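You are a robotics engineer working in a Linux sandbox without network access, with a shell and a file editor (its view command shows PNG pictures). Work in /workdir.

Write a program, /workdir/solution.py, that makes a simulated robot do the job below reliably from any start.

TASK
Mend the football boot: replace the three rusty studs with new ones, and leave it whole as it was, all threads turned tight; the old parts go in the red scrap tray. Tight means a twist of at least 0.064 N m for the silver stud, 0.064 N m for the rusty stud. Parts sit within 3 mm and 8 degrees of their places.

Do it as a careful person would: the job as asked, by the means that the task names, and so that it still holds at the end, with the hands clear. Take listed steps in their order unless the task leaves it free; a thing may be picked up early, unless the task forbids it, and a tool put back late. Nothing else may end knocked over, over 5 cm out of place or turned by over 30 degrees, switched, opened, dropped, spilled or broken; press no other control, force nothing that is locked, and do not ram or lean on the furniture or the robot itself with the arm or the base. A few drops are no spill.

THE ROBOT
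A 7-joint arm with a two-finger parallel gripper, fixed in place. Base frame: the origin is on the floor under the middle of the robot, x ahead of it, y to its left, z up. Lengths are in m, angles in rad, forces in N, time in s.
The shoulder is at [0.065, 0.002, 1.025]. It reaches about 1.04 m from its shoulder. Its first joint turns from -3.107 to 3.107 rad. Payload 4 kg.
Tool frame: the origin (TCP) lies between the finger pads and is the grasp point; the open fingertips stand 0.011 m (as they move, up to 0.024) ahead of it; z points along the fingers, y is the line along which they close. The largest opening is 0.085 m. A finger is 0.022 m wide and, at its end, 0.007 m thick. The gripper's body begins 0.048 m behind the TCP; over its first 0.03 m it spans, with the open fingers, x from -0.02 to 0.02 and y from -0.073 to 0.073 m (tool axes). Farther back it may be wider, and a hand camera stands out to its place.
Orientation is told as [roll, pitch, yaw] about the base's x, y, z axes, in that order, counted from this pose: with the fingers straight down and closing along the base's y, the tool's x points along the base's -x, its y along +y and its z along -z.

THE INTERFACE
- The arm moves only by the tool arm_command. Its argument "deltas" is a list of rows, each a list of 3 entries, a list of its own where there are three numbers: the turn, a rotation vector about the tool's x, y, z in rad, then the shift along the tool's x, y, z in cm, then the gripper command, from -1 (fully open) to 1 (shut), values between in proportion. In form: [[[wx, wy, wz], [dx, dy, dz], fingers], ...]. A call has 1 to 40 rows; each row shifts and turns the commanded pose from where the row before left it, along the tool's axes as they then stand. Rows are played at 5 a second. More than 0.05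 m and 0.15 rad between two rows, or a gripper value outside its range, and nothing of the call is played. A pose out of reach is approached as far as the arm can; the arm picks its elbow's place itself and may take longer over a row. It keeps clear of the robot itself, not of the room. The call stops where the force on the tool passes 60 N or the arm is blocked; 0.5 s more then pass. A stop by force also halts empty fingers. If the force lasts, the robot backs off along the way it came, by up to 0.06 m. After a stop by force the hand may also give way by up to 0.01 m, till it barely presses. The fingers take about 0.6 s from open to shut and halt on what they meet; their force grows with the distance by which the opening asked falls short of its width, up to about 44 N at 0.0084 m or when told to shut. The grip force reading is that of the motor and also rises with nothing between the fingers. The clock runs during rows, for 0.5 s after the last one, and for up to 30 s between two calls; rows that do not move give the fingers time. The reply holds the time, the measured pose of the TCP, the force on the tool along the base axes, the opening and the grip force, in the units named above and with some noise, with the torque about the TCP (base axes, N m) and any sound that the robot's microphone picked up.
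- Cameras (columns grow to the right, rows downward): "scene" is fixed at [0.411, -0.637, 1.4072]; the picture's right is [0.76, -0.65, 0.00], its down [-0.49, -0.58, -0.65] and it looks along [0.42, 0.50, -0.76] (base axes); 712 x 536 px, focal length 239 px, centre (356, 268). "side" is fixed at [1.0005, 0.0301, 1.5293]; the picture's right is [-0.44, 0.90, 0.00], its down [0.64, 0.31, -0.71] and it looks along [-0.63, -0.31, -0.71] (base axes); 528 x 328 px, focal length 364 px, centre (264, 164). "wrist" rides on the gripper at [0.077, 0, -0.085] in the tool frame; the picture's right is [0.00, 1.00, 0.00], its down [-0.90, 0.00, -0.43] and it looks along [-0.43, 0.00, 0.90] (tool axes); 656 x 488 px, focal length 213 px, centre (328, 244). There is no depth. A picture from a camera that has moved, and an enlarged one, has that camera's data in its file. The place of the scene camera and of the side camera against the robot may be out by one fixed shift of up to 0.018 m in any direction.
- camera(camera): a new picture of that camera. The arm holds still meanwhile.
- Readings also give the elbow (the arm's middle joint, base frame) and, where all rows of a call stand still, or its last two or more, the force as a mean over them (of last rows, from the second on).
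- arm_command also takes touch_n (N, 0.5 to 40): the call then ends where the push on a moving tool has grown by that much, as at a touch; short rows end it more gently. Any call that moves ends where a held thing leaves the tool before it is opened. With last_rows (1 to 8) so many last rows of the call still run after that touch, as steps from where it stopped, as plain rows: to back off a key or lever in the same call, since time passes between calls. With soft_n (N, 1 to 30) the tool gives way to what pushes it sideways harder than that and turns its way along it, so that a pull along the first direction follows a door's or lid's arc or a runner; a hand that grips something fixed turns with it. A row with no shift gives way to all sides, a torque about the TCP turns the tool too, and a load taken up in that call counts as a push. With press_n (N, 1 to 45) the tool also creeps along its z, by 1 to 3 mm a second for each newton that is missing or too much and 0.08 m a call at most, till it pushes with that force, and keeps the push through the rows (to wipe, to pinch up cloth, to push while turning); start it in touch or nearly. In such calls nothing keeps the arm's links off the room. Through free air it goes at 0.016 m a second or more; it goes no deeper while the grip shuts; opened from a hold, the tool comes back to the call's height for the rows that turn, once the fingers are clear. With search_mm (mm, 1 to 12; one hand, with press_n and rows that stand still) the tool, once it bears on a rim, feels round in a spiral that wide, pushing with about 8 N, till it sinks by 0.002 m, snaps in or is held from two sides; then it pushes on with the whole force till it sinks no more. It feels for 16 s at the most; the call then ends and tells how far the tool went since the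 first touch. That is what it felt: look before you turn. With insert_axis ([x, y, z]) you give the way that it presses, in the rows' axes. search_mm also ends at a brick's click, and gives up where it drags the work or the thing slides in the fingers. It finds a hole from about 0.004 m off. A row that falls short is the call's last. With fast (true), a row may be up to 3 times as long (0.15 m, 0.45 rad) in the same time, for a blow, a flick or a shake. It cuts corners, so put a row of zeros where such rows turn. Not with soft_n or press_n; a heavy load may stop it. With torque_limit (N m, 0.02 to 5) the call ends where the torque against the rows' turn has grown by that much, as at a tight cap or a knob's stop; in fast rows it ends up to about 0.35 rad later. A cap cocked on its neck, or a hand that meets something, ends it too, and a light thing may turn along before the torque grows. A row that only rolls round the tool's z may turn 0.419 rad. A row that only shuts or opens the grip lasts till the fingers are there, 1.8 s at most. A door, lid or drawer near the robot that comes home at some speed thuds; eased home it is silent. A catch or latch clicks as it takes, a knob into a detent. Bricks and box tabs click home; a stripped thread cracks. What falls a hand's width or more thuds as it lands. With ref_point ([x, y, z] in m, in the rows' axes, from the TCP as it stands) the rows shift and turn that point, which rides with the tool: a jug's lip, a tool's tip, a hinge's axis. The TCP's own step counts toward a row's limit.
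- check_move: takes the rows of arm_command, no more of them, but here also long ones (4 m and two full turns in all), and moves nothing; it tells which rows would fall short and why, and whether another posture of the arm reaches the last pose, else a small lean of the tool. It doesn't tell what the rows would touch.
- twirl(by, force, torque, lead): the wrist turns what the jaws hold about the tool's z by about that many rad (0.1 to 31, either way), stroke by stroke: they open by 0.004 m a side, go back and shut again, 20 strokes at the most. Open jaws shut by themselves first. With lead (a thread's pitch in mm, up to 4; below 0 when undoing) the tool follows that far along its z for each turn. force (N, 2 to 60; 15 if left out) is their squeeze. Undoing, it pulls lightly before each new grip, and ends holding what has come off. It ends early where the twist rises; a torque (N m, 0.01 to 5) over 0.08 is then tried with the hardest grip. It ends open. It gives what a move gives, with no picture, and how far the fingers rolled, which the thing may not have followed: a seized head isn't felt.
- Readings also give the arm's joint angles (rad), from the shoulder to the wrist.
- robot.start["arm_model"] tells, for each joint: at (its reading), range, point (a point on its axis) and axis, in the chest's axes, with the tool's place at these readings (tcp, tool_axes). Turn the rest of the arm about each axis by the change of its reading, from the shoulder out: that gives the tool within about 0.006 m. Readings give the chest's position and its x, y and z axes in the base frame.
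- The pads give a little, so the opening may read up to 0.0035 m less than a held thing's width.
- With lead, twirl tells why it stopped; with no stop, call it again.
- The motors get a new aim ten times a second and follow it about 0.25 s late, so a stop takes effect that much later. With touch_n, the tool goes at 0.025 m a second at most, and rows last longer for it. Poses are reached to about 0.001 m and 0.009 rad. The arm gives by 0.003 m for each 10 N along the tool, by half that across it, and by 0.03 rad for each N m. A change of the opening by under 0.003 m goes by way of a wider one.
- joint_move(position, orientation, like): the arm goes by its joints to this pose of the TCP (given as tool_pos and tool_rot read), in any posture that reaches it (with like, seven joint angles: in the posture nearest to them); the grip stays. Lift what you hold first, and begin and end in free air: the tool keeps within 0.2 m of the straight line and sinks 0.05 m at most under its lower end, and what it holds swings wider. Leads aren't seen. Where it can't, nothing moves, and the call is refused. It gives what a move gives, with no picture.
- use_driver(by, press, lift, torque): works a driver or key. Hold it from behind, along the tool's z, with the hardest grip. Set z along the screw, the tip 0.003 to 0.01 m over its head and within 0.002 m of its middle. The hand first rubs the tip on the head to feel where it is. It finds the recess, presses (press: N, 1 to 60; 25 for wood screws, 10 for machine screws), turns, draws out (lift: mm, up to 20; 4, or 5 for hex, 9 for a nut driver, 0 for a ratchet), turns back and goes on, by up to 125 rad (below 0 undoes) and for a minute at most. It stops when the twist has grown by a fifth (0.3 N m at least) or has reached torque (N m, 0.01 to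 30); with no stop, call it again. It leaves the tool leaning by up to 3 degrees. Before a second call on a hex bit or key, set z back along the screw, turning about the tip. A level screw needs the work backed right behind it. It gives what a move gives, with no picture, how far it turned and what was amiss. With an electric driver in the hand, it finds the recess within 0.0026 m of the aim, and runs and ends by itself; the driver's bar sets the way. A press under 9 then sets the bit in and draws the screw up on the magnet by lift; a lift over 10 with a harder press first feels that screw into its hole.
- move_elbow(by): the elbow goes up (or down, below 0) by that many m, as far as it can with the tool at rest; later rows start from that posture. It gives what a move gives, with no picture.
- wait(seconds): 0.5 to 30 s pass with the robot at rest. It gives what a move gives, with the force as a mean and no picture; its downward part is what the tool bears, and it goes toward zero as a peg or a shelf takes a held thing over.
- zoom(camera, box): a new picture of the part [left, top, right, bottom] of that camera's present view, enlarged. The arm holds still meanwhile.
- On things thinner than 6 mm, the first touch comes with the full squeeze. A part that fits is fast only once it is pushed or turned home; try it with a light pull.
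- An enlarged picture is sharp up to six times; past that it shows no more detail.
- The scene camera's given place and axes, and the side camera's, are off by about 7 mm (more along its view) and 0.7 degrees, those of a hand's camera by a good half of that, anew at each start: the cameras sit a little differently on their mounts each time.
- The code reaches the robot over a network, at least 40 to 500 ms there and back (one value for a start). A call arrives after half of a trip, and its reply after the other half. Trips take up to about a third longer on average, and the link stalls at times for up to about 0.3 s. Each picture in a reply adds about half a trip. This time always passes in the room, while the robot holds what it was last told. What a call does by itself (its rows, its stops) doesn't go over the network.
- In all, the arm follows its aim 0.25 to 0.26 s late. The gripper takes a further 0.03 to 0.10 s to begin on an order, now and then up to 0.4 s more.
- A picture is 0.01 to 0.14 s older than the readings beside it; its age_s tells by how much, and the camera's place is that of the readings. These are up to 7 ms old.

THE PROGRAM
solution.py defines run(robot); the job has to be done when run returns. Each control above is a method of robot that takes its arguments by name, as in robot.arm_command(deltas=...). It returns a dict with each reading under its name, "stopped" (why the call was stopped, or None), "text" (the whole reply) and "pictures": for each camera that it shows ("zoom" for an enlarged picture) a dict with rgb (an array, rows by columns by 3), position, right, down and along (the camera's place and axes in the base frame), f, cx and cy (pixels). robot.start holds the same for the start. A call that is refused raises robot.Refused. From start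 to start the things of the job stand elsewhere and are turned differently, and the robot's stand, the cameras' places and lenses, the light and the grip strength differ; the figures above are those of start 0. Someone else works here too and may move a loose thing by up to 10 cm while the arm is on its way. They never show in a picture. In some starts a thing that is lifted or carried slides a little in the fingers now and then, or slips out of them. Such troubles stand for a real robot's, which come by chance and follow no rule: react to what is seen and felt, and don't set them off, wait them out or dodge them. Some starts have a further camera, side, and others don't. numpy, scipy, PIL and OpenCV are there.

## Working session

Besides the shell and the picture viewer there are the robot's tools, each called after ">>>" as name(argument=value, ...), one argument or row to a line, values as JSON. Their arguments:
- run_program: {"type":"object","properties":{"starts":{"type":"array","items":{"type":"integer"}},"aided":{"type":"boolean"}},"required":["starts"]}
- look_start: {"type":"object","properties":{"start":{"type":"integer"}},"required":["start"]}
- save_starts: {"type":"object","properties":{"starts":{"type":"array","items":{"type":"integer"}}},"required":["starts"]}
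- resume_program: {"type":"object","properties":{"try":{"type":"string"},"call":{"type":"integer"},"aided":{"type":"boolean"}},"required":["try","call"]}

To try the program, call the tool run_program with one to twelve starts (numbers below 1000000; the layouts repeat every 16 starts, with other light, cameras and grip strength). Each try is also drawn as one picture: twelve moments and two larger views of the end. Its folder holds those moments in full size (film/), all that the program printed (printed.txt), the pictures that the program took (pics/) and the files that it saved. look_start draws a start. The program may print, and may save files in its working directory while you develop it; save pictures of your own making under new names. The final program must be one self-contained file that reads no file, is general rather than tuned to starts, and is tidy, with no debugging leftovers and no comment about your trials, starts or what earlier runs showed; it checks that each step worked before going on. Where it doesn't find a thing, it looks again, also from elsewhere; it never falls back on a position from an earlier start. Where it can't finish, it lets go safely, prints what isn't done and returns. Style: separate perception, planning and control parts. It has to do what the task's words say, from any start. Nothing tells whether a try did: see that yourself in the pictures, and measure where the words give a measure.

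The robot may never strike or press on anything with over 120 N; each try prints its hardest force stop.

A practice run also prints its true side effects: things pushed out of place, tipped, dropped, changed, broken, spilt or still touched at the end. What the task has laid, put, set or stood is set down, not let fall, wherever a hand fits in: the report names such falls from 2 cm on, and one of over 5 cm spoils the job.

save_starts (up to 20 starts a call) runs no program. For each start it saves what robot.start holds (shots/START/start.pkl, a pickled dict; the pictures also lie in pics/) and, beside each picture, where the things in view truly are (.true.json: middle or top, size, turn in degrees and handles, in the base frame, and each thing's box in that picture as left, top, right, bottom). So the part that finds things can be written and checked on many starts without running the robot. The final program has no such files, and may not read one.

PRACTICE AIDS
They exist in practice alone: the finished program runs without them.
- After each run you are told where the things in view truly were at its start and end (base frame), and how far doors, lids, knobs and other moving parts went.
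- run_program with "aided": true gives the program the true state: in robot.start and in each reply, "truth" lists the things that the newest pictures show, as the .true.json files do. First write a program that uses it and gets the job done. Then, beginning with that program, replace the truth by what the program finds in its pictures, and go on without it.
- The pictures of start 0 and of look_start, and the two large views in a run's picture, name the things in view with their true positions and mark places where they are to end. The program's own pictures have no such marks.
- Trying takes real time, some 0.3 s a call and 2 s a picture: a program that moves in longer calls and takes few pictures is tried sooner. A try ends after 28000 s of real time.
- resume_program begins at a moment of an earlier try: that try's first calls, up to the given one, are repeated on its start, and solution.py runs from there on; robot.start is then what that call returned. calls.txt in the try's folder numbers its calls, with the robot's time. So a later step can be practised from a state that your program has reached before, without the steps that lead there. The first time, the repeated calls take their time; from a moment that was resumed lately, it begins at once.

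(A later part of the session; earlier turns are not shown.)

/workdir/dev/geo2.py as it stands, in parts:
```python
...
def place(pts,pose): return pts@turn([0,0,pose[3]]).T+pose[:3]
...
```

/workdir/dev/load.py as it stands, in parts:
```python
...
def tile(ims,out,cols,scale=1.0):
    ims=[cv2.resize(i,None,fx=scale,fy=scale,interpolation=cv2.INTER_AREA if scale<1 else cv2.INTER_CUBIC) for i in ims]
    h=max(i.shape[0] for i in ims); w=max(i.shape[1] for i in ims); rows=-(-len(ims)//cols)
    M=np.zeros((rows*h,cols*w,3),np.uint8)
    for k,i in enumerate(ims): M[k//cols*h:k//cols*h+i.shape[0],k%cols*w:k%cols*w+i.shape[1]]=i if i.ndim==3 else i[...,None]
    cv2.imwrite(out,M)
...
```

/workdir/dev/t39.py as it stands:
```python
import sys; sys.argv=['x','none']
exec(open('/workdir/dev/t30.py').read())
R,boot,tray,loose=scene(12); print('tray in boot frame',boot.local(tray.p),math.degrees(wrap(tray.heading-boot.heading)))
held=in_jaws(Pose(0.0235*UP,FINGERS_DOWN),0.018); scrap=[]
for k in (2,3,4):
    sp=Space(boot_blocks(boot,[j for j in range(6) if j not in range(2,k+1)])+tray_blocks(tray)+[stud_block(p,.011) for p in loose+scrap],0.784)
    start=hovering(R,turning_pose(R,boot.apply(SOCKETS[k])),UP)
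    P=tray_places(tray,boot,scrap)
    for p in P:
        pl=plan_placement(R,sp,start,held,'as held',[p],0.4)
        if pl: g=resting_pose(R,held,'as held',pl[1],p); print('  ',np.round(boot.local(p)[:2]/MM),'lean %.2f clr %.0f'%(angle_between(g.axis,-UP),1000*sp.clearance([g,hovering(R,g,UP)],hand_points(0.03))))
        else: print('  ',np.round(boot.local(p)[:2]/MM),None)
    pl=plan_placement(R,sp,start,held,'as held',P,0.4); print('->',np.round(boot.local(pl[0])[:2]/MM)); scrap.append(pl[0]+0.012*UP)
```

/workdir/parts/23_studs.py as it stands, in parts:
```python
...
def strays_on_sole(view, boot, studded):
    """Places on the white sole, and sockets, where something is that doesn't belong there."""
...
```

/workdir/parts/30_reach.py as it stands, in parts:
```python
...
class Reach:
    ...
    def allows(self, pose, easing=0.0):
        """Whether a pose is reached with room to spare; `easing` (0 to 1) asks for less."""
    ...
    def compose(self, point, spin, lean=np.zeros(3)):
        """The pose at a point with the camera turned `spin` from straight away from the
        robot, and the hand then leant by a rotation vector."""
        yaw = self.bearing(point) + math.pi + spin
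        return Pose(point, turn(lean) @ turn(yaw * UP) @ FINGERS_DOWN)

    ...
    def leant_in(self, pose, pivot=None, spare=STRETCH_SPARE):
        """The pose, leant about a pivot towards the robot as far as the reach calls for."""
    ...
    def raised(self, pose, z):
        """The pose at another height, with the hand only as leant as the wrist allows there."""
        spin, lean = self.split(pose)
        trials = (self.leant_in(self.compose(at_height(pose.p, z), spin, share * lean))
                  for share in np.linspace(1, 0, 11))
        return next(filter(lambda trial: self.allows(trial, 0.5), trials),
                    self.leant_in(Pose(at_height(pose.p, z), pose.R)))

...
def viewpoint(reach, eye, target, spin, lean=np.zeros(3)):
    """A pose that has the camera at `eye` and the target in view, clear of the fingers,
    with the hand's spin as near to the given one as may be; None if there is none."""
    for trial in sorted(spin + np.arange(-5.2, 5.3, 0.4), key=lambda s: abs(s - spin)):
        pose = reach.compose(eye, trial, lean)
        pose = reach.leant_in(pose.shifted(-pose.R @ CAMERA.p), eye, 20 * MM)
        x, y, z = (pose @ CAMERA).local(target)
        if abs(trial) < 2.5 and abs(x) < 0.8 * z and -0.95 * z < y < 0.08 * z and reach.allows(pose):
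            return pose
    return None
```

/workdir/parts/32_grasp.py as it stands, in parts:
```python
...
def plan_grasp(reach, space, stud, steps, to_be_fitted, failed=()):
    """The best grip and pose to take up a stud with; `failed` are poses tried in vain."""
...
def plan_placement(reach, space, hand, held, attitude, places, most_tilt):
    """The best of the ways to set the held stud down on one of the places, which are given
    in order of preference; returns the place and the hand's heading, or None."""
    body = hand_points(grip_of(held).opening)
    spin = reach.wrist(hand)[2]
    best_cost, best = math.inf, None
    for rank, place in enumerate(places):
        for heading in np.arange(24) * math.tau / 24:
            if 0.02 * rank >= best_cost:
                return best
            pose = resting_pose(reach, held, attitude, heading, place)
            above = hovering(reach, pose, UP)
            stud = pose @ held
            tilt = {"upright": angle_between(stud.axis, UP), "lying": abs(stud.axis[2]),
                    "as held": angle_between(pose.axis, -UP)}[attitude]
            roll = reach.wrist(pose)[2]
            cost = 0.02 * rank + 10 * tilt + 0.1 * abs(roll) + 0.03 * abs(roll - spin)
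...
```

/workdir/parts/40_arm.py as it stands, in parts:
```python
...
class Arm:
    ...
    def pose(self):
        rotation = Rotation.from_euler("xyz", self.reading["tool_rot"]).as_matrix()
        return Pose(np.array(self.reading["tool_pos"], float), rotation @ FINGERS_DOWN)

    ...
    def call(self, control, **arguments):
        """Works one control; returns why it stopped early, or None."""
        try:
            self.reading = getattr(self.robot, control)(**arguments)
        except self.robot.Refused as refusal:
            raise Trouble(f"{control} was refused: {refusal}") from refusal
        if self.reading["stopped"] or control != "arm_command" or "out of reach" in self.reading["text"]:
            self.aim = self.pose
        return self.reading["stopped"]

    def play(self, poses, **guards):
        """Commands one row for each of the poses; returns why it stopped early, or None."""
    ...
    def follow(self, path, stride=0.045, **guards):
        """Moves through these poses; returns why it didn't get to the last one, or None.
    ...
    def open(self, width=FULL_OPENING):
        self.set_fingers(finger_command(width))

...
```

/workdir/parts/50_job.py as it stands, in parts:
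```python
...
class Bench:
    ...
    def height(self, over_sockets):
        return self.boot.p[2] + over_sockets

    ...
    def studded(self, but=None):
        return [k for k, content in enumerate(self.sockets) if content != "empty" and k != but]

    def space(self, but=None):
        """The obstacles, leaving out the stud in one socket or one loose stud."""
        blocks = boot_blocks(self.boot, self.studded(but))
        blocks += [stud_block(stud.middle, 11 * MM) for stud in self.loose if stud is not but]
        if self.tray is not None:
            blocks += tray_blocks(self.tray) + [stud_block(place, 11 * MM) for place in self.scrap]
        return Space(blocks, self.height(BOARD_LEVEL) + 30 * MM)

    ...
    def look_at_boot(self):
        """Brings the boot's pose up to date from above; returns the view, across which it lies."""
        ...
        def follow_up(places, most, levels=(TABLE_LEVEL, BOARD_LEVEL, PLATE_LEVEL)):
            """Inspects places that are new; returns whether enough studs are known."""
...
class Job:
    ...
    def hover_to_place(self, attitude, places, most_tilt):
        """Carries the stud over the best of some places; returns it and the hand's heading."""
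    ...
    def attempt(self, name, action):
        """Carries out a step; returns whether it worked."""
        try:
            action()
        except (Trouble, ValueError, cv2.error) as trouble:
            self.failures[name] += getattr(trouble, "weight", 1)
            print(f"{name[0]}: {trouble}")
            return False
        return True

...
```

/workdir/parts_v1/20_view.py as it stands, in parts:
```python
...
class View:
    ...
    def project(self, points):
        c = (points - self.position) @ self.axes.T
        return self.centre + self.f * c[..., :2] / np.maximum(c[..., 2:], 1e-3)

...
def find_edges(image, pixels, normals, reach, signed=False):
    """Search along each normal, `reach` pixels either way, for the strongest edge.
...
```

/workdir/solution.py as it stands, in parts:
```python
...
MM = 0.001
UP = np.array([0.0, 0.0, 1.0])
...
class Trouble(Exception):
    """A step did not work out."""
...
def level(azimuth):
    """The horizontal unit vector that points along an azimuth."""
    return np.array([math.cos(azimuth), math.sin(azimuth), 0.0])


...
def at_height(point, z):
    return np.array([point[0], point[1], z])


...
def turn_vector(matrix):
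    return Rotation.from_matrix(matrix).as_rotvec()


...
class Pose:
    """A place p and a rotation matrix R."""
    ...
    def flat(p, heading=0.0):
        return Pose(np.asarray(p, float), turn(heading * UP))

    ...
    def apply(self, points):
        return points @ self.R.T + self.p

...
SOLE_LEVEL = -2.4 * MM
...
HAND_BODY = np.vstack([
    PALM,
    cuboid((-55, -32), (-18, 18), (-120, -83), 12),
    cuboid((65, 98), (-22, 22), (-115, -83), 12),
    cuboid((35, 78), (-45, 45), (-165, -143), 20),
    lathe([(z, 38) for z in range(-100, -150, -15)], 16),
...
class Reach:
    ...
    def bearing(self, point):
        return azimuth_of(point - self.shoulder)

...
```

```bash
cd /workdir && for n in 523 690 726 1260 1391 1408 1535 1713 1795 1934; do sed -n "${n}p" solution.py; done; python3 - <<'E'
import re
def edit(p,*pairs):
    s=open(p).read()
    for a,b in pairs:
        assert a in s,(p,a)
        s=s.replace(a,b)
    open(p,'w').write(s)
edit('parts/30_reach.py',
('''        trials = (self.leant_in(self.compose(at_height(pose.p, z), spin, share * lean))
                  for share in np.linspace(1, 0, 11))
        return next(filter(lambda trial: self.allows(trial, 0.5), trials),''',
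'''        options = (self.leant_in(self.compose(at_height(pose.p, z), spin, share * lean))
                   for share in np.linspace(1, 0, 11))
        return next(filter(lambda option: self.allows(option, 0.5), options),'''),
("for trial in sorted(spin","for option in sorted(spin"),("reach.compose(eye, trial, lean)","reach.compose(eye, option, lean)"),("if abs(trial) < 2.5","if abs(option) < 2.5"))
edit('parts/40_arm.py',
('''        try:
            self.reading = getattr(self.robot, control)(**arguments)
        except self.robot.Refused as refusal:
            raise Trouble(f"{control} was refused: {refusal}") from refusal
''','''        self.reading = getattr(self.robot, control)(**arguments)
'''))
edit('parts/50_job.py',
("except (Trouble, ValueError, cv2.error) as trouble:","except (Trouble, self.arm.robot.Refused, ValueError, IndexError, cv2.error) as trouble:"))
s=open('parts/10_models.py').read(); open('parts/10_models.py','w').write(s.rstrip('\n')+'\n\n\n')
E
head -c 200 parts/20_view.py | cat -A | head -3; tail -c 100 parts/10_models.py | cat -A
```

```text
            patches.append((area, Pose.flat(at_height(np.multiply(middle, MM), board_z), heading), whole))
    wanted = np.vstack([np.column_stack([x * x - y * y, 2 * x * y, 0 * x]), np.tile(UP, (len(shank), 1))])
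                pixels, strength = find_edges(image, view.project(points), normals, max(reach * scale, 2))
                    or pose.apply(HAND_BODY)[:, 2].min() < max(space.ground - 15 * MM, place[2] + 15 * MM)):
            if np.linalg.norm(miss.p * [1, 1, 0.6]) < 0.9 * MM and np.abs(turn_vector(miss.R)).max() < 0.012:
            self.play([self.aim @ Pose.flat(np.zeros(3), angle * k / count) for k in range(1, count + 1)])
        return at_height(target - beyond * level(self.reach.bearing(target)), self.height(self.EYE_LEVEL))
            if follow_up(strays_on_sole(self.look_at_boot(), self.boot, self.studded()), 6, (SOLE_LEVEL,)):
            grip, grasp = plan_grasp(self.reach, space, stud.pose, stud.steps, stud.kind == "silver", failed)
        plan = self.hover_to_place("as held", places[:3], 0.4) or self.hover_to_place("as held", places, 0.4)
$
$
# ======================================================================================$
pening) + [HAND_BODY]$
    return np.vstack(parts if held is None else parts + [held.apply(STUD)])$
$
$
```

```bash
cd /workdir && python3 - <<'E'
def edit(p,*pairs):
    s=open(p).read()
    for a,b in pairs:
        assert a in s,(p,a)
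        s=s.replace(a,b)
    open(p,'w').write(s)
s=open('parts/20_view.py').read(); open('parts/20_view.py','w').write(s.lstrip('\n'))
edit('parts/22_tray.py',
('''            patches.append((area, Pose.flat(at_height(np.multiply(middle, MM), board_z), heading), whole))
''','''            pose = Pose.flat(at_height(np.multiply(middle, MM), board_z), heading)
            patches.append((area, pose, whole))
'''))
edit('parts/23_studs.py',
('''    wanted = np.vstack([np.column_stack([x * x - y * y, 2 * x * y, 0 * x]), np.tile(UP, (len(shank), 1))])
''','''    wanted = np.vstack([np.column_stack([x * x - y * y, 2 * x * y, 0 * x]),
                        np.tile([0.0, 0.0, 1.0], (len(shank), 1))])
'''),
('''                pixels, strength = find_edges(image, view.project(points), normals, max(reach * scale, 2))
''','''                pixels, strength = find_edges(image, view.project(points), normals,
                                              max(reach * scale, 2))
'''))
edit('parts/32_grasp.py',
('''                    or pose.apply(HAND_BODY)[:, 2].min() < max(space.ground - 15 * MM, place[2] + 15 * MM)):
''','''                    or pose.apply(HAND_BODY)[:, 2].min() < lowest):
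'''),
('''    for rank, place in enumerate(places):
        for heading''','''    for rank, place in enumerate(places):
        lowest = max(space.ground - 15 * MM, place[2] + 15 * MM)
        for heading'''))
edit('parts/40_arm.py',
('''            if np.linalg.norm(miss.p * [1, 1, 0.6]) < 0.9 * MM and np.abs(turn_vector(miss.R)).max() < 0.012:
                break
            if self.follow([goal]):
                break
''','''            there = (np.linalg.norm(miss.p * [1, 1, 0.6]) < 0.9 * MM
                     and np.abs(turn_vector(miss.R)).max() < 0.012)
            if there or self.follow([goal]):
                break
'''),
('''            self.play([self.aim @ Pose.flat(np.zeros(3), angle * k / count) for k in range(1, count + 1)])
''','''            self.play([self.aim @ Pose.flat(np.zeros(3), angle * (k + 1) / count) for k in range(count)])
'''))
edit('parts/50_job.py',
('''        return at_height(target - beyond * level(self.reach.bearing(target)), self.height(self.EYE_LEVEL))
''','''        outward = level(self.reach.bearing(target))
        return at_height(target - beyond * outward, self.height(self.EYE_LEVEL))
'''),
('''            if follow_up(strays_on_sole(self.look_at_boot(), self.boot, self.studded()), 6, (SOLE_LEVEL,)):
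''','''            strays = strays_on_sole(self.look_at_boot(), self.boot, self.studded())
            if follow_up(strays, 6, (SOLE_LEVEL,)):
'''),
('''            grip, grasp = plan_grasp(self.reach, space, stud.pose, stud.steps, stud.kind == "silver", failed)
''','''            grip, grasp = plan_grasp(self.reach, space, stud.pose, stud.steps,
                                     stud.kind == "silver", failed)
'''),
('''        plan = self.hover_to_place("as held", places[:3], 0.4) or self.hover_to_place("as held", places, 0.4)
''','''        plan = (self.hover_to_place("as held", places[:3], 0.4)
                or self.hover_to_place("as held", places, 0.4))
'''))
E
./mk.sh && awk 'length>105{print FILENAME": "FNR": "length}' solution.py; diff <(sed '/^import pickle, time, traceback/,$d' runs/019_start80/solution.py) solution.py | grep -c '^[<>]'; python3 dev/t39.py | grep -- '->'; tail -5 solution.py; grep -n "print(" solution.py
```

```text
2092 solution.py
53
-> [ 38. 129.]
-> [ 70. 129.]
-> [  6. 130.]
        print("Not done - " + "; ".join(undone) if undone else "The boot is mended.")


def run(robot):
    Job(robot).run()
2063:            print(f"{name[0]}: {trouble}")
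2088:        print("Not done - " + "; ".join(undone) if undone else "The boot is mended.")
```

>>> run_program(
  starts=[100,101,102,103,104,105,106,107,108,109,110,111],
  aided=false,
)

```text
start 100: the program ran to its end; ended at 1698 s after 380 calls; force stops 0; side effects: none; picture: runs/020_start100/film.png
truly, at the start (base frame, m): silver stud middle [0.474, -0.338, 0.766], turned 71.0 degrees; silver stud middle [0.383, -0.403, 0.766], turned 138.0 degrees; silver stud middle [0.325, -0.649, 0.766], turned 92.0 degrees; silver stud middle [0.474, -0.507, 0.887], turned -135.0 degrees; silver stud middle [0.579, -0.347, 0.887], turned -135.0 degrees; silver stud middle [0.607, -0.375, 0.887], turned -135.0 degrees; rusty stud middle [0.48, -0.432, 0.887], turned -135.0 degrees; rusty stud middle [0.523, -0.475, 0.887], turned -135.0 degrees; rusty stud middle [0.446, -0.479, 0.887], turned -135.0 degrees; scrap tray top [0.693, -0.233, 0.758], turned -135.0 degrees; football boot middle [0.527, -0.428, 0.817], turned -135.0 degrees
truly, at the end (base frame, m): silver stud middle [0.474, -0.419, 0.887], turned -72.0 degrees; silver stud middle [0.515, -0.465, 0.887], turned -88.0 degrees; silver stud middle [0.438, -0.464, 0.887], turned 93.0 degrees; silver stud middle [0.465, -0.494, 0.887], turned -136.0 degrees; silver stud middle [0.578, -0.34, 0.887], turned -137.0 degrees; silver stud middle [0.605, -0.37, 0.887], turned -138.0 degrees; rusty stud middle [0.694, -0.235, 0.77], turned 76.0 degrees; rusty stud middle [0.715, -0.211, 0.77], turned -107.0 degrees; rusty stud middle [0.673, -0.255, 0.77], turned -61.0 degrees; scrap tray top [0.693, -0.234, 0.758], turned -135.0 degrees; football boot middle [0.521, -0.418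, 0.817], turned -138.0 degrees; boot kit board middle [0.513, -0.414, 0.752], turned -135.0 degrees; red scrap tray middle [0.693, -0.234, 0.768], turned -135.0 degrees
The boot is mended.

start 101: the program ran to its end; ended at 1859 s after 499 calls; force stops 0; side effects: none; picture: runs/020_start101/film.png
truly, at the start (base frame, m): silver stud middle [0.409, -0.474, 0.766], turned 8.0 degrees; silver stud middle [0.132, -0.704, 0.749], turned 136.0 degrees; silver stud middle [0.178, -0.395, 0.766], turned -79.0 degrees; silver stud middle [0.298, -0.472, 0.887], turned -135.0 degrees; silver stud middle [0.402, -0.312, 0.887], turned -135.0 degrees; silver stud middle [0.431, -0.34, 0.887], turned -135.0 degrees; rusty stud middle [0.303, -0.397, 0.887], turned -135.0 degrees; rusty stud middle [0.346, -0.44, 0.887], turned -135.0 degrees; rusty stud middle [0.269, -0.443, 0.887], turned -135.0 degrees; scrap tray top [0.516, -0.198, 0.758], turned -135.0 degrees; red scrap tray middle [0.516, -0.198, 0.768], turned -135.0 degrees; football boot middle [0.35, -0.392, 0.817], turned -135.0 degrees; boot kit board middle [0.336, -0.378, 0.752], turned -135.0 degrees
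truly, at the end (base frame, m): silver stud middle [0.335, -0.426, 0.887], turned -10.0 degrees; silver stud middle [0.295, -0.379, 0.887], turned -164.0 degrees; silver stud middle [0.258, -0.423, 0.887], turned -73.0 degrees; silver stud middle [0.284, -0.454, 0.887], turned -138.0 degrees; silver stud middle [0.4, -0.302, 0.887], turned -137.0 degrees; silver stud middle [0.426, -0.332, 0.887], turned -138.0 degrees; rusty stud middle [0.516, -0.198, 0.77], turned 150.0 degrees; rusty stud middle [0.494, -0.221, 0.77], turned -174.0 degrees; rusty stud middle [0.538, -0.175, 0.77], turned -150.0 degrees; scrap tray top [0.516, -0.198, 0.758], turned -135.0 degrees; football boot middle [0.342, -0.379, 0.817], turned -139.0 degrees; boot kit board middle [0.336, -0.378, 0.752], turned -135.0 degrees; red scrap tray middle [0.516, -0.198, 0.768], turned -135.0 degrees
The boot is mended.

start 102: the program ran to its end; ended at 1698 s after 391 calls; force stops 0; side effects: none; picture: runs/020_start102/film.png
truly, at the start (base frame, m): silver stud middle [0.697, 0.167, 0.752], turned -86.0 degrees; silver stud middle [0.689, 0.112, 0.749], turned 21.0 degrees; silver stud middle [0.496, 0.439, 0.766], turned 63.0 degrees; silver stud middle [0.472, 0.368, 0.887], turned -45.0 degrees; silver stud middle [0.312, 0.473, 0.887], turned -45.0 degrees; silver stud middle [0.34, 0.501, 0.887], turned -45.0 degrees; rusty stud middle [0.397, 0.374, 0.887], turned -45.0 degrees; rusty stud middle [0.44, 0.417, 0.887], turned -45.0 degrees; rusty stud middle [0.443, 0.34, 0.887], turned -45.0 degrees; scrap tray top [0.198, 0.587, 0.758], turned -45.0 degrees; football boot middle [0.392, 0.421, 0.817], turned -45.0 degrees; boot kit board middle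 [0.378, 0.407, 0.752], turned -45.0 degrees
truly, at the end (base frame, m): silver stud middle [0.418, 0.326, 0.887], turned -37.0 degrees; silver stud middle [0.374, 0.364, 0.887], turned 45.0 degrees; silver stud middle [0.421, 0.403, 0.887], turned 60.0 degrees; silver stud middle [0.449, 0.352, 0.887], turned -48.0 degrees; silver stud middle [0.299, 0.471, 0.887], turned -48.0 degrees; silver stud middle [0.33, 0.496, 0.887], turned -49.0 degrees; rusty stud middle [0.22, 0.618, 0.768], turned 113.0 degrees; rusty stud middle [0.175, 0.61, 0.77], turned -119.0 degrees; rusty stud middle [0.22, 0.565, 0.77], turned -93.0 degrees; scrap tray top [0.198, 0.587, 0.758], turned -45.0 degrees; football boot middle [0.374, 0.411, 0.817], turned -50.0 degrees; boot kit board middle [0.378, 0.407, 0.752], turned -45.0 degrees; red scrap tray middle [0.198, 0.587, 0.768], turned -45.0 degrees
The boot is mended.

start 103: the program ran to its end; ended at 2079 s after 514 calls; force stops 0; side effects: none; picture: runs/020_start103/film.png
truly, at the start (base frame, m): silver stud middle [0.293, -0.482, 0.766], turned -35.0 degrees; silver stud middle [0.315, -0.514, 0.766], turned 164.0 degrees; silver stud middle [0.295, -0.549, 0.766], turned 163.0 degrees; silver stud middle [0.474, -0.507, 0.887], turned -135.0 degrees; silver stud middle [0.579, -0.347, 0.887], turned -135.0 degrees; silver stud middle [0.607, -0.375, 0.887], turned -135.0 degrees; rusty stud middle [0.48, -0.432, 0.887], turned -135.0 degrees; rusty stud middle [0.523, -0.475, 0.887], turned -135.0 degrees; rusty stud middle [0.446, -0.479, 0.887], turned -135.0 degrees; scrap tray top [0.693, -0.233, 0.758], turned -135.0 degrees; football boot middle [0.527, -0.428, 0.817], turned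 -135.0 degrees
truly, at the end (base frame, m): silver stud middle [0.437, -0.462, 0.887], turned -46.0 degrees; silver stud middle [0.514, -0.463, 0.887], turned -151.0 degrees; silver stud middle [0.474, -0.418, 0.887], turned 1.0 degrees; silver stud middle [0.463, -0.492, 0.887], turned -138.0 degrees; silver stud middle [0.578, -0.339, 0.887], turned -138.0 degrees; silver stud middle [0.604, -0.369, 0.887], turned -138.0 degrees; rusty stud middle [0.694, -0.234, 0.77], turned -115.0 degrees; rusty stud middle [0.716, -0.211, 0.77], turned -119.0 degrees; rusty stud middle [0.671, -0.256, 0.77], turned -61.0 degrees; scrap tray top [0.693, -0.234, 0.758], turned -135.0 degrees; football boot middle [0.521, -0.416, 0.817], turned -139.0 degrees; boot kit board middle [0.513, -0.414, 0.752], turned -135.0 degrees; red scrap tray middle [0.693, -0.234, 0.768], turned -135.0 degrees
set in: a move was stopped: stopped in row 28: the held thing left the tool; the commanded pose is now the measured one
set in: a move was stopped: stopped in row 18: the held thing left the tool; the commanded pose is now the measured one
The boot is mended.

start 104: the program ran to its end; ended at 1610 s after 356 calls; force stops 0; side effects: none; picture: runs/020_start104/film.png
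truly, at the start (base frame, m): silver stud middle [0.356, -0.347, 0.766], turned 166.0 degrees; silver stud middle [0.462, -0.288, 0.766], turned 2.0 degrees; silver stud middle [0.349, -0.586, 0.766], turned 159.0 degrees; silver stud middle [0.439, -0.472, 0.887], turned -135.0 degrees; silver stud middle [0.544, -0.312, 0.887], turned -135.0 degrees; silver stud middle [0.572, -0.34, 0.887], turned -135.0 degrees; rusty stud middle [0.445, -0.397, 0.887], turned -135.0 degrees; rusty stud middle [0.488, -0.44, 0.887], turned -135.0 degrees; rusty stud middle [0.411, -0.443, 0.887], turned -135.0 degrees; scrap tray top [0.658, -0.198, 0.758], turned -135.0 degrees; football boot middle [0.491, -0.392, 0.817], turned -135.0 degrees; boot kit board middle [0.477, -0.378, 0.752], turned -135.0 degrees; red scrap tray middle [0.658, -0.198, 0.768], turned -135.0 degrees
truly, at the end (base frame, m): silver stud middle [0.398, -0.422, 0.887], turned -72.0 degrees; silver stud middle [0.475, -0.425, 0.887], turned -175.0 degrees; silver stud middle [0.436, -0.378, 0.887], turned 179.0 degrees; silver stud middle [0.424, -0.453, 0.887], turned -137.0 degrees; silver stud middle [0.541, -0.302, 0.887], turned -139.0 degrees; silver stud middle [0.567, -0.332, 0.887], turned -137.0 degrees; rusty stud middle [0.658, -0.199, 0.77], turned 96.0 degrees; rusty stud middle [0.681, -0.175, 0.77], turned -67.0 degrees; rusty stud middle [0.635, -0.221, 0.77], turned 159.0 degrees; scrap tray top [0.658, -0.198, 0.758], turned -135.0 degrees; football boot middle [0.483, -0.378, 0.817], turned -140.0 degrees; boot kit board middle [0.477, -0.378, 0.752], turned -135.0 degrees; red scrap tray middle [0.658, -0.198, 0.768], turned -135.0 degrees
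The boot is mended.

start 105: the program ran to its end; ended at 1672 s after 368 calls; force stops 0; side effects: none; picture: runs/020_start105/film.png
truly, at the start (base frame, m): silver stud middle [0.409, -0.663, 0.766], turned -38.0 degrees; silver stud middle [0.25, -0.707, 0.752], turned -66.0 degrees; silver stud middle [0.196, -0.624, 0.752], turned 150.0 degrees; silver stud middle [0.474, -0.507, 0.887], turned -135.0 degrees; silver stud middle [0.579, -0.347, 0.887], turned -135.0 degrees; silver stud middle [0.607, -0.375, 0.887], turned -135.0 degrees; rusty stud middle [0.48, -0.432, 0.887], turned -135.0 degrees; rusty stud middle [0.523, -0.475, 0.887], turned -135.0 degrees; rusty stud middle [0.446, -0.479, 0.887], turned -135.0 degrees; scrap tray top [0.693, -0.233, 0.758], turned -135.0 degrees; football boot middle [0.527, -0.428, 0.817], turned -135.0 degrees; boot kit board middle [0.513, -0.414, 0.752], turned -135.0 degrees
truly, at the end (base frame, m): silver stud middle [0.513, -0.462, 0.887], turned -24.0 degrees; silver stud middle [0.473, -0.416, 0.887], turned -4.0 degrees; silver stud middle [0.436, -0.46, 0.887], turned -136.0 degrees; silver stud middle [0.462, -0.491, 0.887], turned -135.0 degrees; silver stud middle [0.578, -0.338, 0.887], turned -136.0 degrees; silver stud middle [0.604, -0.368, 0.887], turned -137.0 degrees; rusty stud middle [0.694, -0.233, 0.77], turned 96.0 degrees; rusty stud middle [0.717, -0.21, 0.77], turned -106.0 degrees; rusty stud middle [0.671, -0.255, 0.77], turned -60.0 degrees; scrap tray top [0.693, -0.234, 0.758], turned -135.0 degrees; football boot middle [0.52, -0.415, 0.817], turned -139.0 degrees; boot kit board middle [0.513, -0.414, 0.752], turned -135.0 degrees; red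 scrap tray middle [0.693, -0.234, 0.768], turned -135.0 degrees
The boot is mended.

start 106: the program ran to its end; ended at 1827 s after 470 calls; force stops 0; side effects: none; picture: runs/020_start106/film.png
truly, at the start (base frame, m): silver stud middle [0.291, -0.562, 0.766], turned -62.0 degrees; silver stud middle [0.588, -0.496, 0.766], turned -77.0 degrees; silver stud middle [0.278, -0.498, 0.766], turned -163.0 degrees; silver stud middle [0.439, -0.542, 0.887], turned -135.0 degrees; silver stud middle [0.544, -0.383, 0.887], turned -135.0 degrees; silver stud middle [0.572, -0.411, 0.887], turned -135.0 degrees; rusty stud middle [0.445, -0.467, 0.887], turned -135.0 degrees; rusty stud middle [0.488, -0.511, 0.887], turned -135.0 degrees; rusty stud middle [0.411, -0.514, 0.887], turned -135.0 degrees; scrap tray top [0.658, -0.269, 0.758], turned -135.0 degrees
truly, at the end (base frame, m): silver stud middle [0.48, -0.501, 0.887], turned -17.0 degrees; silver stud middle [0.532, -0.54, 0.763], turned -39.0 degrees; silver stud middle [0.403, -0.501, 0.887], turned -162.0 degrees; silver stud middle [0.43, -0.53, 0.887], turned -136.0 degrees; silver stud middle [0.542, -0.376, 0.887], turned -138.0 degrees; silver stud middle [0.569, -0.405, 0.887], turned -138.0 degrees; rusty stud middle [0.67, -0.275, 0.768], turned -11.0 degrees; rusty stud middle [0.636, -0.291, 0.77], turned -105.0 degrees; rusty stud middle [0.681, -0.245, 0.77], turned -59.0 degrees; scrap tray top [0.658, -0.269, 0.758], turned -135.0 degrees; football boot middle [0.486, -0.454, 0.817], turned -138.0 degrees; boot kit board middle [0.477, -0.449, 0.752], turned -135.0 degrees; red scrap tray middle [0.658, -0.269, 0.768], turned -135.0 degrees
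scrap: a move was stopped: stopped in row 34: the held thing left the tool; the commanded pose is now the measured one
retrieve: the stud has slipped out of the fingers
fetch: a stud is no longer where it was seen
fetch: a stud lies where the hand can't get at it
fetch: a stud lies where the hand can't get at it
fetch: a stud lies where the hand can't get at it
fetch: a stud lies where the hand can't get at it
fetch: a stud lies where the hand can't get at it
fetch: a stud lies where the hand can't get at it
fetch: a stud lies where the hand can't get at it
fetch: a stud lies where the hand can't get at it
Not done - empty sockets: 1

start 107: the program ran to its end; ended at 1879 s after 461 calls; force stops 0; side effects: none; picture: runs/020_start107/film.png
truly, at the start (base frame, m): silver stud middle [0.38, -0.58, 0.766], turned -135.0 degrees; silver stud middle [0.438, -0.304, 0.766], turned 47.0 degrees; silver stud middle [0.224, -0.603, 0.752], turned -85.0 degrees; silver stud middle [0.474, -0.436, 0.887], turned -135.0 degrees; silver stud middle [0.579, -0.276, 0.887], turned -135.0 degrees; silver stud middle [0.607, -0.305, 0.887], turned -135.0 degrees; rusty stud middle [0.48, -0.361, 0.887], turned -135.0 degrees; rusty stud middle [0.523, -0.404, 0.887], turned -135.0 degrees; rusty stud middle [0.446, -0.408, 0.887], turned -135.0 degrees; scrap tray top [0.693, -0.163, 0.758], turned -135.0 degrees
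truly, at the end (base frame, m): silver stud middle [0.434, -0.386, 0.887], turned -119.0 degrees; silver stud middle [0.511, -0.389, 0.887], turned -117.0 degrees; silver stud middle [0.472, -0.342, 0.887], turned -88.0 degrees; silver stud middle [0.46, -0.416, 0.887], turned -138.0 degrees; silver stud middle [0.577, -0.266, 0.887], turned -139.0 degrees; silver stud middle [0.603, -0.296, 0.887], turned -139.0 degrees; rusty stud middle [0.67, -0.139, 0.768], turned 25.0 degrees; rusty stud middle [0.717, -0.139, 0.77], turned -90.0 degrees; rusty stud middle [0.672, -0.185, 0.77], turned 156.0 degrees; scrap tray top [0.693, -0.163, 0.758], turned -135.0 degrees; football boot middle [0.518, -0.342, 0.817], turned -140.0 degrees; boot kit board middle [0.513, -0.343, 0.752], turned -135.0 degrees; red scrap tray middle [0.693, -0.163, 0.768], turned -135.0 degrees
set in: the stud has missed its socket
set in: a move was stopped: stopped in row 17: the held thing left the tool; the commanded pose is now the measured one
The boot is mended.

start 108: the program ran to its end; ended at 1648 s after 363 calls; force stops 0; side effects: none; picture: runs/020_start108/film.png
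truly, at the start (base frame, m): silver stud middle [0.342, -0.225, 0.766], turned -154.0 degrees; silver stud middle [0.146, -0.438, 0.766], turned 56.0 degrees; silver stud middle [0.208, -0.624, 0.766], turned -7.0 degrees; silver stud middle [0.333, -0.436, 0.887], turned -135.0 degrees; silver stud middle [0.438, -0.276, 0.887], turned -135.0 degrees; silver stud middle [0.466, -0.305, 0.887], turned -135.0 degrees; rusty stud middle [0.339, -0.361, 0.887], turned -135.0 degrees; rusty stud middle [0.382, -0.404, 0.887], turned -135.0 degrees; rusty stud middle [0.305, -0.408, 0.887], turned -135.0 degrees; scrap tray top [0.45, -0.475, 0.758], turned -136.0 degrees; football boot middle [0.385, -0.357, 0.817], turned -135.0 degrees
truly, at the end (base frame, m): silver stud middle [0.371, -0.391, 0.887], turned 147.0 degrees; silver stud middle [0.331, -0.345, 0.887], turned 87.0 degrees; silver stud middle [0.294, -0.389, 0.887], turned 7.0 degrees; silver stud middle [0.32, -0.419, 0.887], turned -138.0 degrees; silver stud middle [0.436, -0.267, 0.887], turned -139.0 degrees; silver stud middle [0.462, -0.297, 0.887], turned -139.0 degrees; rusty stud middle [0.437, -0.463, 0.77], turned 120.0 degrees; rusty stud middle [0.473, -0.452, 0.77], turned 166.0 degrees; rusty stud middle [0.427, -0.497, 0.77], turned -135.0 degrees; scrap tray top [0.45, -0.475, 0.758], turned -136.0 degrees; football boot middle [0.378, -0.344, 0.817], turned -139.0 degrees; boot kit board middle [0.371, -0.343, 0.752], turned -135.0 degrees; red scrap tray middle [0.45, -0.475, 0.768], turned -136.0 degrees
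The boot is mended.

start 109: the program ran to its end; ended at 1808 s after 401 calls; force stops 0; side effects: none; picture: runs/020_start109/film.png
truly, at the start (base frame, m): silver stud middle [0.382, -0.473, 0.766], turned -83.0 degrees; silver stud middle [0.276, -0.568, 0.766], turned 17.0 degrees; silver stud middle [0.263, -0.67, 0.766], turned -154.0 degrees; silver stud middle [0.474, -0.578, 0.887], turned -135.0 degrees; silver stud middle [0.579, -0.418, 0.887], turned -135.0 degrees; silver stud middle [0.607, -0.446, 0.887], turned -135.0 degrees; rusty stud middle [0.48, -0.503, 0.887], turned -135.0 degrees; rusty stud middle [0.523, -0.546, 0.887], turned -135.0 degrees; rusty stud middle [0.446, -0.549, 0.887], turned -135.0 degrees; scrap tray top [0.693, -0.304, 0.758], turned -135.0 degrees
truly, at the end (base frame, m): silver stud middle [0.472, -0.486, 0.887], turned -39.0 degrees; silver stud middle [0.435, -0.53, 0.887], turned 34.0 degrees; silver stud middle [0.512, -0.532, 0.887], turned -139.0 degrees; silver stud middle [0.461, -0.561, 0.887], turned -137.0 degrees; silver stud middle [0.577, -0.409, 0.887], turned -139.0 degrees; silver stud middle [0.603, -0.439, 0.887], turned -139.0 degrees; rusty stud middle [0.694, -0.305, 0.77], turned -156.0 degrees; rusty stud middle [0.716, -0.281, 0.77], turned -90.0 degrees; rusty stud middle [0.67, -0.327, 0.77], turned -89.0 degrees; scrap tray top [0.693, -0.304, 0.758], turned -135.0 degrees; football boot middle [0.519, -0.485, 0.817], turned -139.0 degrees; boot kit board middle [0.513, -0.485, 0.752], turned -135.0 degrees; red scrap tray middle [0.693, -0.304, 0.768], turned -135.0 degrees
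fetch: a stud is no longer where it was seen
The boot is mended.

start 110: the program ran to its end; ended at 1932 s after 423 calls; force stops 0; side effects: none; picture: runs/020_start110/film.png
truly, at the start (base frame, m): silver stud middle [0.3, -0.564, 0.766], turned -162.0 degrees; silver stud middle [0.425, -0.649, 0.766], turned 90.0 degrees; silver stud middle [0.344, -0.67, 0.766], turned -65.0 degrees; silver stud middle [0.51, -0.472, 0.887], turned -135.0 degrees; silver stud middle [0.614, -0.312, 0.887], turned -135.0 degrees; silver stud middle [0.643, -0.34, 0.887], turned -135.0 degrees; rusty stud middle [0.515, -0.397, 0.887], turned -135.0 degrees; rusty stud middle [0.558, -0.44, 0.887], turned -135.0 degrees; rusty stud middle [0.481, -0.443, 0.887], turned -135.0 degrees; scrap tray top [0.728, -0.198, 0.758], turned -135.0 degrees
truly, at the end (base frame, m): silver stud middle [0.508, -0.382, 0.887], turned -125.0 degrees; silver stud middle [0.472, -0.427, 0.887], turned 103.0 degrees; silver stud middle [0.549, -0.428, 0.887], turned 24.0 degrees; silver stud middle [0.498, -0.457, 0.887], turned -138.0 degrees; silver stud middle [0.613, -0.304, 0.887], turned -137.0 degrees; silver stud middle [0.639, -0.334, 0.887], turned -138.0 degrees; rusty stud middle [0.729, -0.199, 0.77], turned -121.0 degrees; rusty stud middle [0.751, -0.175, 0.77], turned -114.0 degrees; rusty stud middle [0.707, -0.221, 0.77], turned -66.0 degrees; scrap tray top [0.728, -0.198, 0.758], turned -135.0 degrees; football boot middle [0.555, -0.381, 0.817], turned -139.0 degrees; boot kit board middle [0.548, -0.378, 0.752], turned -135.0 degrees; red scrap tray middle [0.728, -0.198, 0.768], turned -135.0 degrees
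fetch: a stud is no longer where it was seen
The boot is mended.

start 111: the program ran to its end; ended at 2000 s after 456 calls; force stops 0; side effects: none; picture: runs/020_start111/film.png
truly, at the start (base frame, m): silver stud middle [0.35, -0.306, 0.766], turned 178.0 degrees; silver stud middle [0.419, -0.513, 0.766], turned -56.0 degrees; silver stud middle [0.225, -0.455, 0.766], turned -161.0 degrees; silver stud middle [0.474, -0.366, 0.887], turned -135.0 degrees; silver stud middle [0.579, -0.206, 0.887], turned -135.0 degrees; silver stud middle [0.607, -0.234, 0.887], turned -135.0 degrees; rusty stud middle [0.48, -0.291, 0.887], turned -135.0 degrees; rusty stud middle [0.523, -0.334, 0.887], turned -135.0 degrees; rusty stud middle [0.446, -0.337, 0.887], turned -135.0 degrees; scrap tray top [0.693, -0.092, 0.758], turned -135.0 degrees; football boot middle [0.527, -0.286, 0.817], turned -135.0 degrees
truly, at the end (base frame, m): silver stud middle [0.514, -0.323, 0.887], turned -151.0 degrees; silver stud middle [0.473, -0.277, 0.887], turned -23.0 degrees; silver stud middle [0.436, -0.322, 0.887], turned -148.0 degrees; silver stud middle [0.463, -0.352, 0.887], turned -136.0 degrees; silver stud middle [0.577, -0.198, 0.887], turned -135.0 degrees; silver stud middle [0.603, -0.228, 0.887], turned -136.0 degrees; rusty stud middle [0.694, -0.092, 0.77], turned 121.0 degrees; rusty stud middle [0.715, -0.069, 0.77], turned 143.0 degrees; rusty stud middle [0.672, -0.115, 0.77], turned 166.0 degrees; scrap tray top [0.693, -0.092, 0.758], turned -135.0 degrees; football boot middle [0.52, -0.276, 0.817], turned -138.0 degrees; boot kit board middle [0.513, -0.272, 0.752], turned -135.0 degrees; red scrap tray middle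 [0.693, -0.092, 0.768], turned -135.0 degrees
set in: a move was stopped: stopped in row 22: the held thing left the tool; the commanded pose is now the measured one
set in: a move was stopped: stopped in row 19: the held thing left the tool; the commanded pose is now the measured one
The boot is mended.
```

```bash
cd /workdir && cp solution.py v/solution_020.py && cp -r parts v/parts_020; ls runs/020_start106/film; tail -150 runs/020_start106/calls.txt | cut -c1-110 | awk 'NR%6==0' | head -30
```

```text
00_0s.png
01_26s.png
02_54s.png
03_91s.png
04_201s.png
05_361s.png
06_466s.png
07_710s.png
08_974s.png
09_1234s.png
10_1541s.png
11_1827s.png
326 1395.7 s arm_command
332 1463.3 s arm_command
338 1472.1 s arm_command
344 1518.2 s arm_command
350 1533.5 s arm_command
356 1540.8 s arm_command
362 1563.7 s zoom
368 1571.2 s zoom
374 1594.1 s arm_command
380 1601.5 s arm_command
386 1622.4 s arm_command
392 1629.5 s zoom
398 1646.2 s zoom
404 1660.3 s arm_command
410 1676.5 s arm_command
416 1688.8 s zoom
422 1696.8 s zoom
428 1724.0 s arm_command
434 1731.3 s arm_command
440 1758.2 s arm_command
446 1774.1 s twirl
452 1780.8 s arm_command
458 1799.7 s arm_command
464 1817.2 s arm_command
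470 1826.6 s zoom
```

View /workdir/runs/020_start106/film.png

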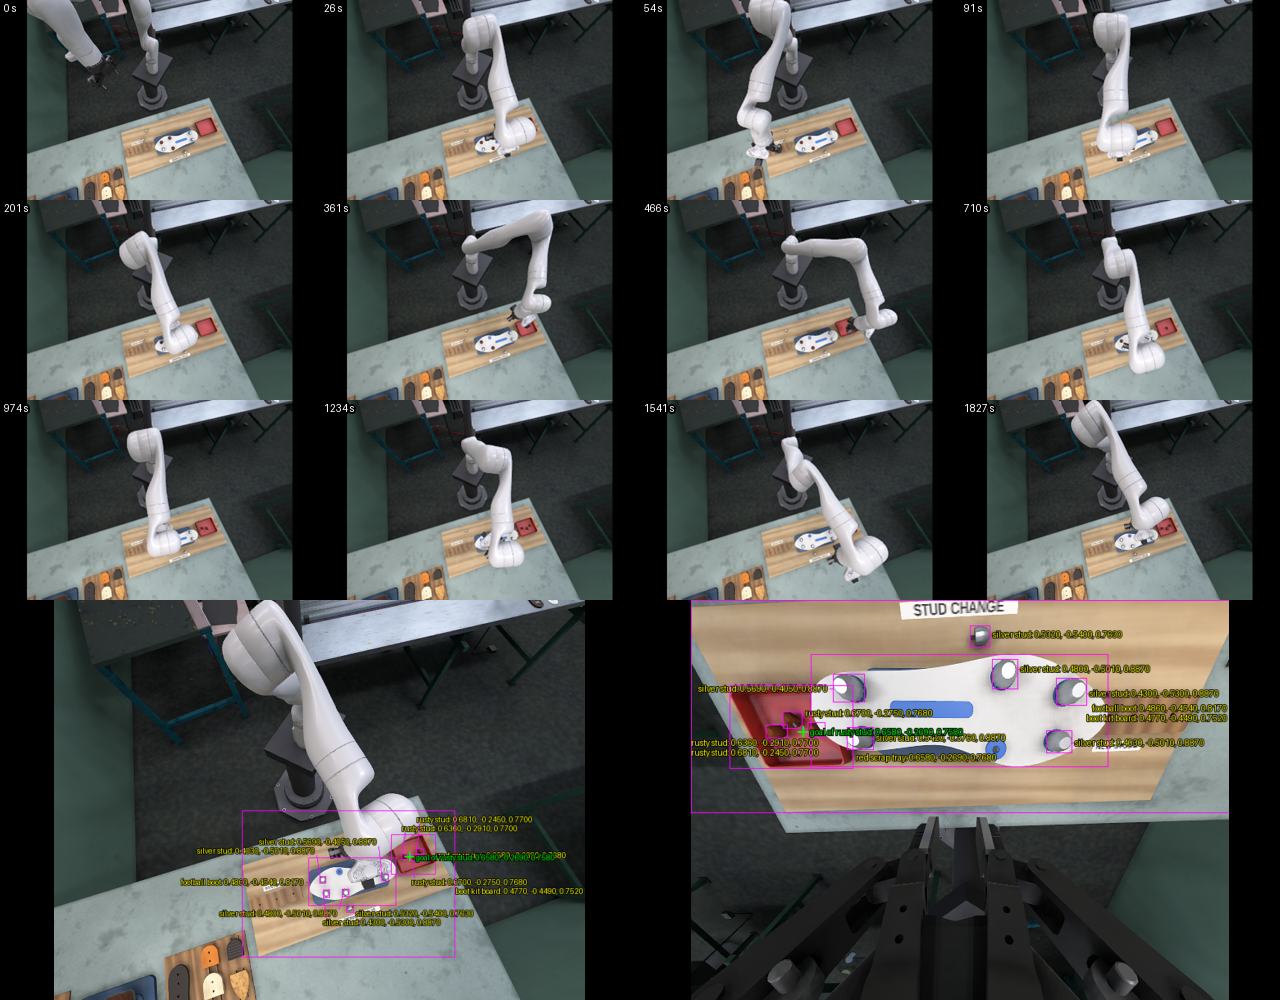

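```bash
cd /workdir && cmp solution.py v/solution_020.py && echo same && wc -l solution.py parts/*.py
```

```text
same
  2092 solution.py
   133 parts/00_head.py
    98 parts/10_models.py
   116 parts/20_view.py
   140 parts/21_boot.py
   126 parts/22_tray.py
   249 parts/23_studs.py
   228 parts/30_reach.py
   210 parts/32_grasp.py
   153 parts/40_arm.py
   639 parts/50_job.py
  4184 total
```

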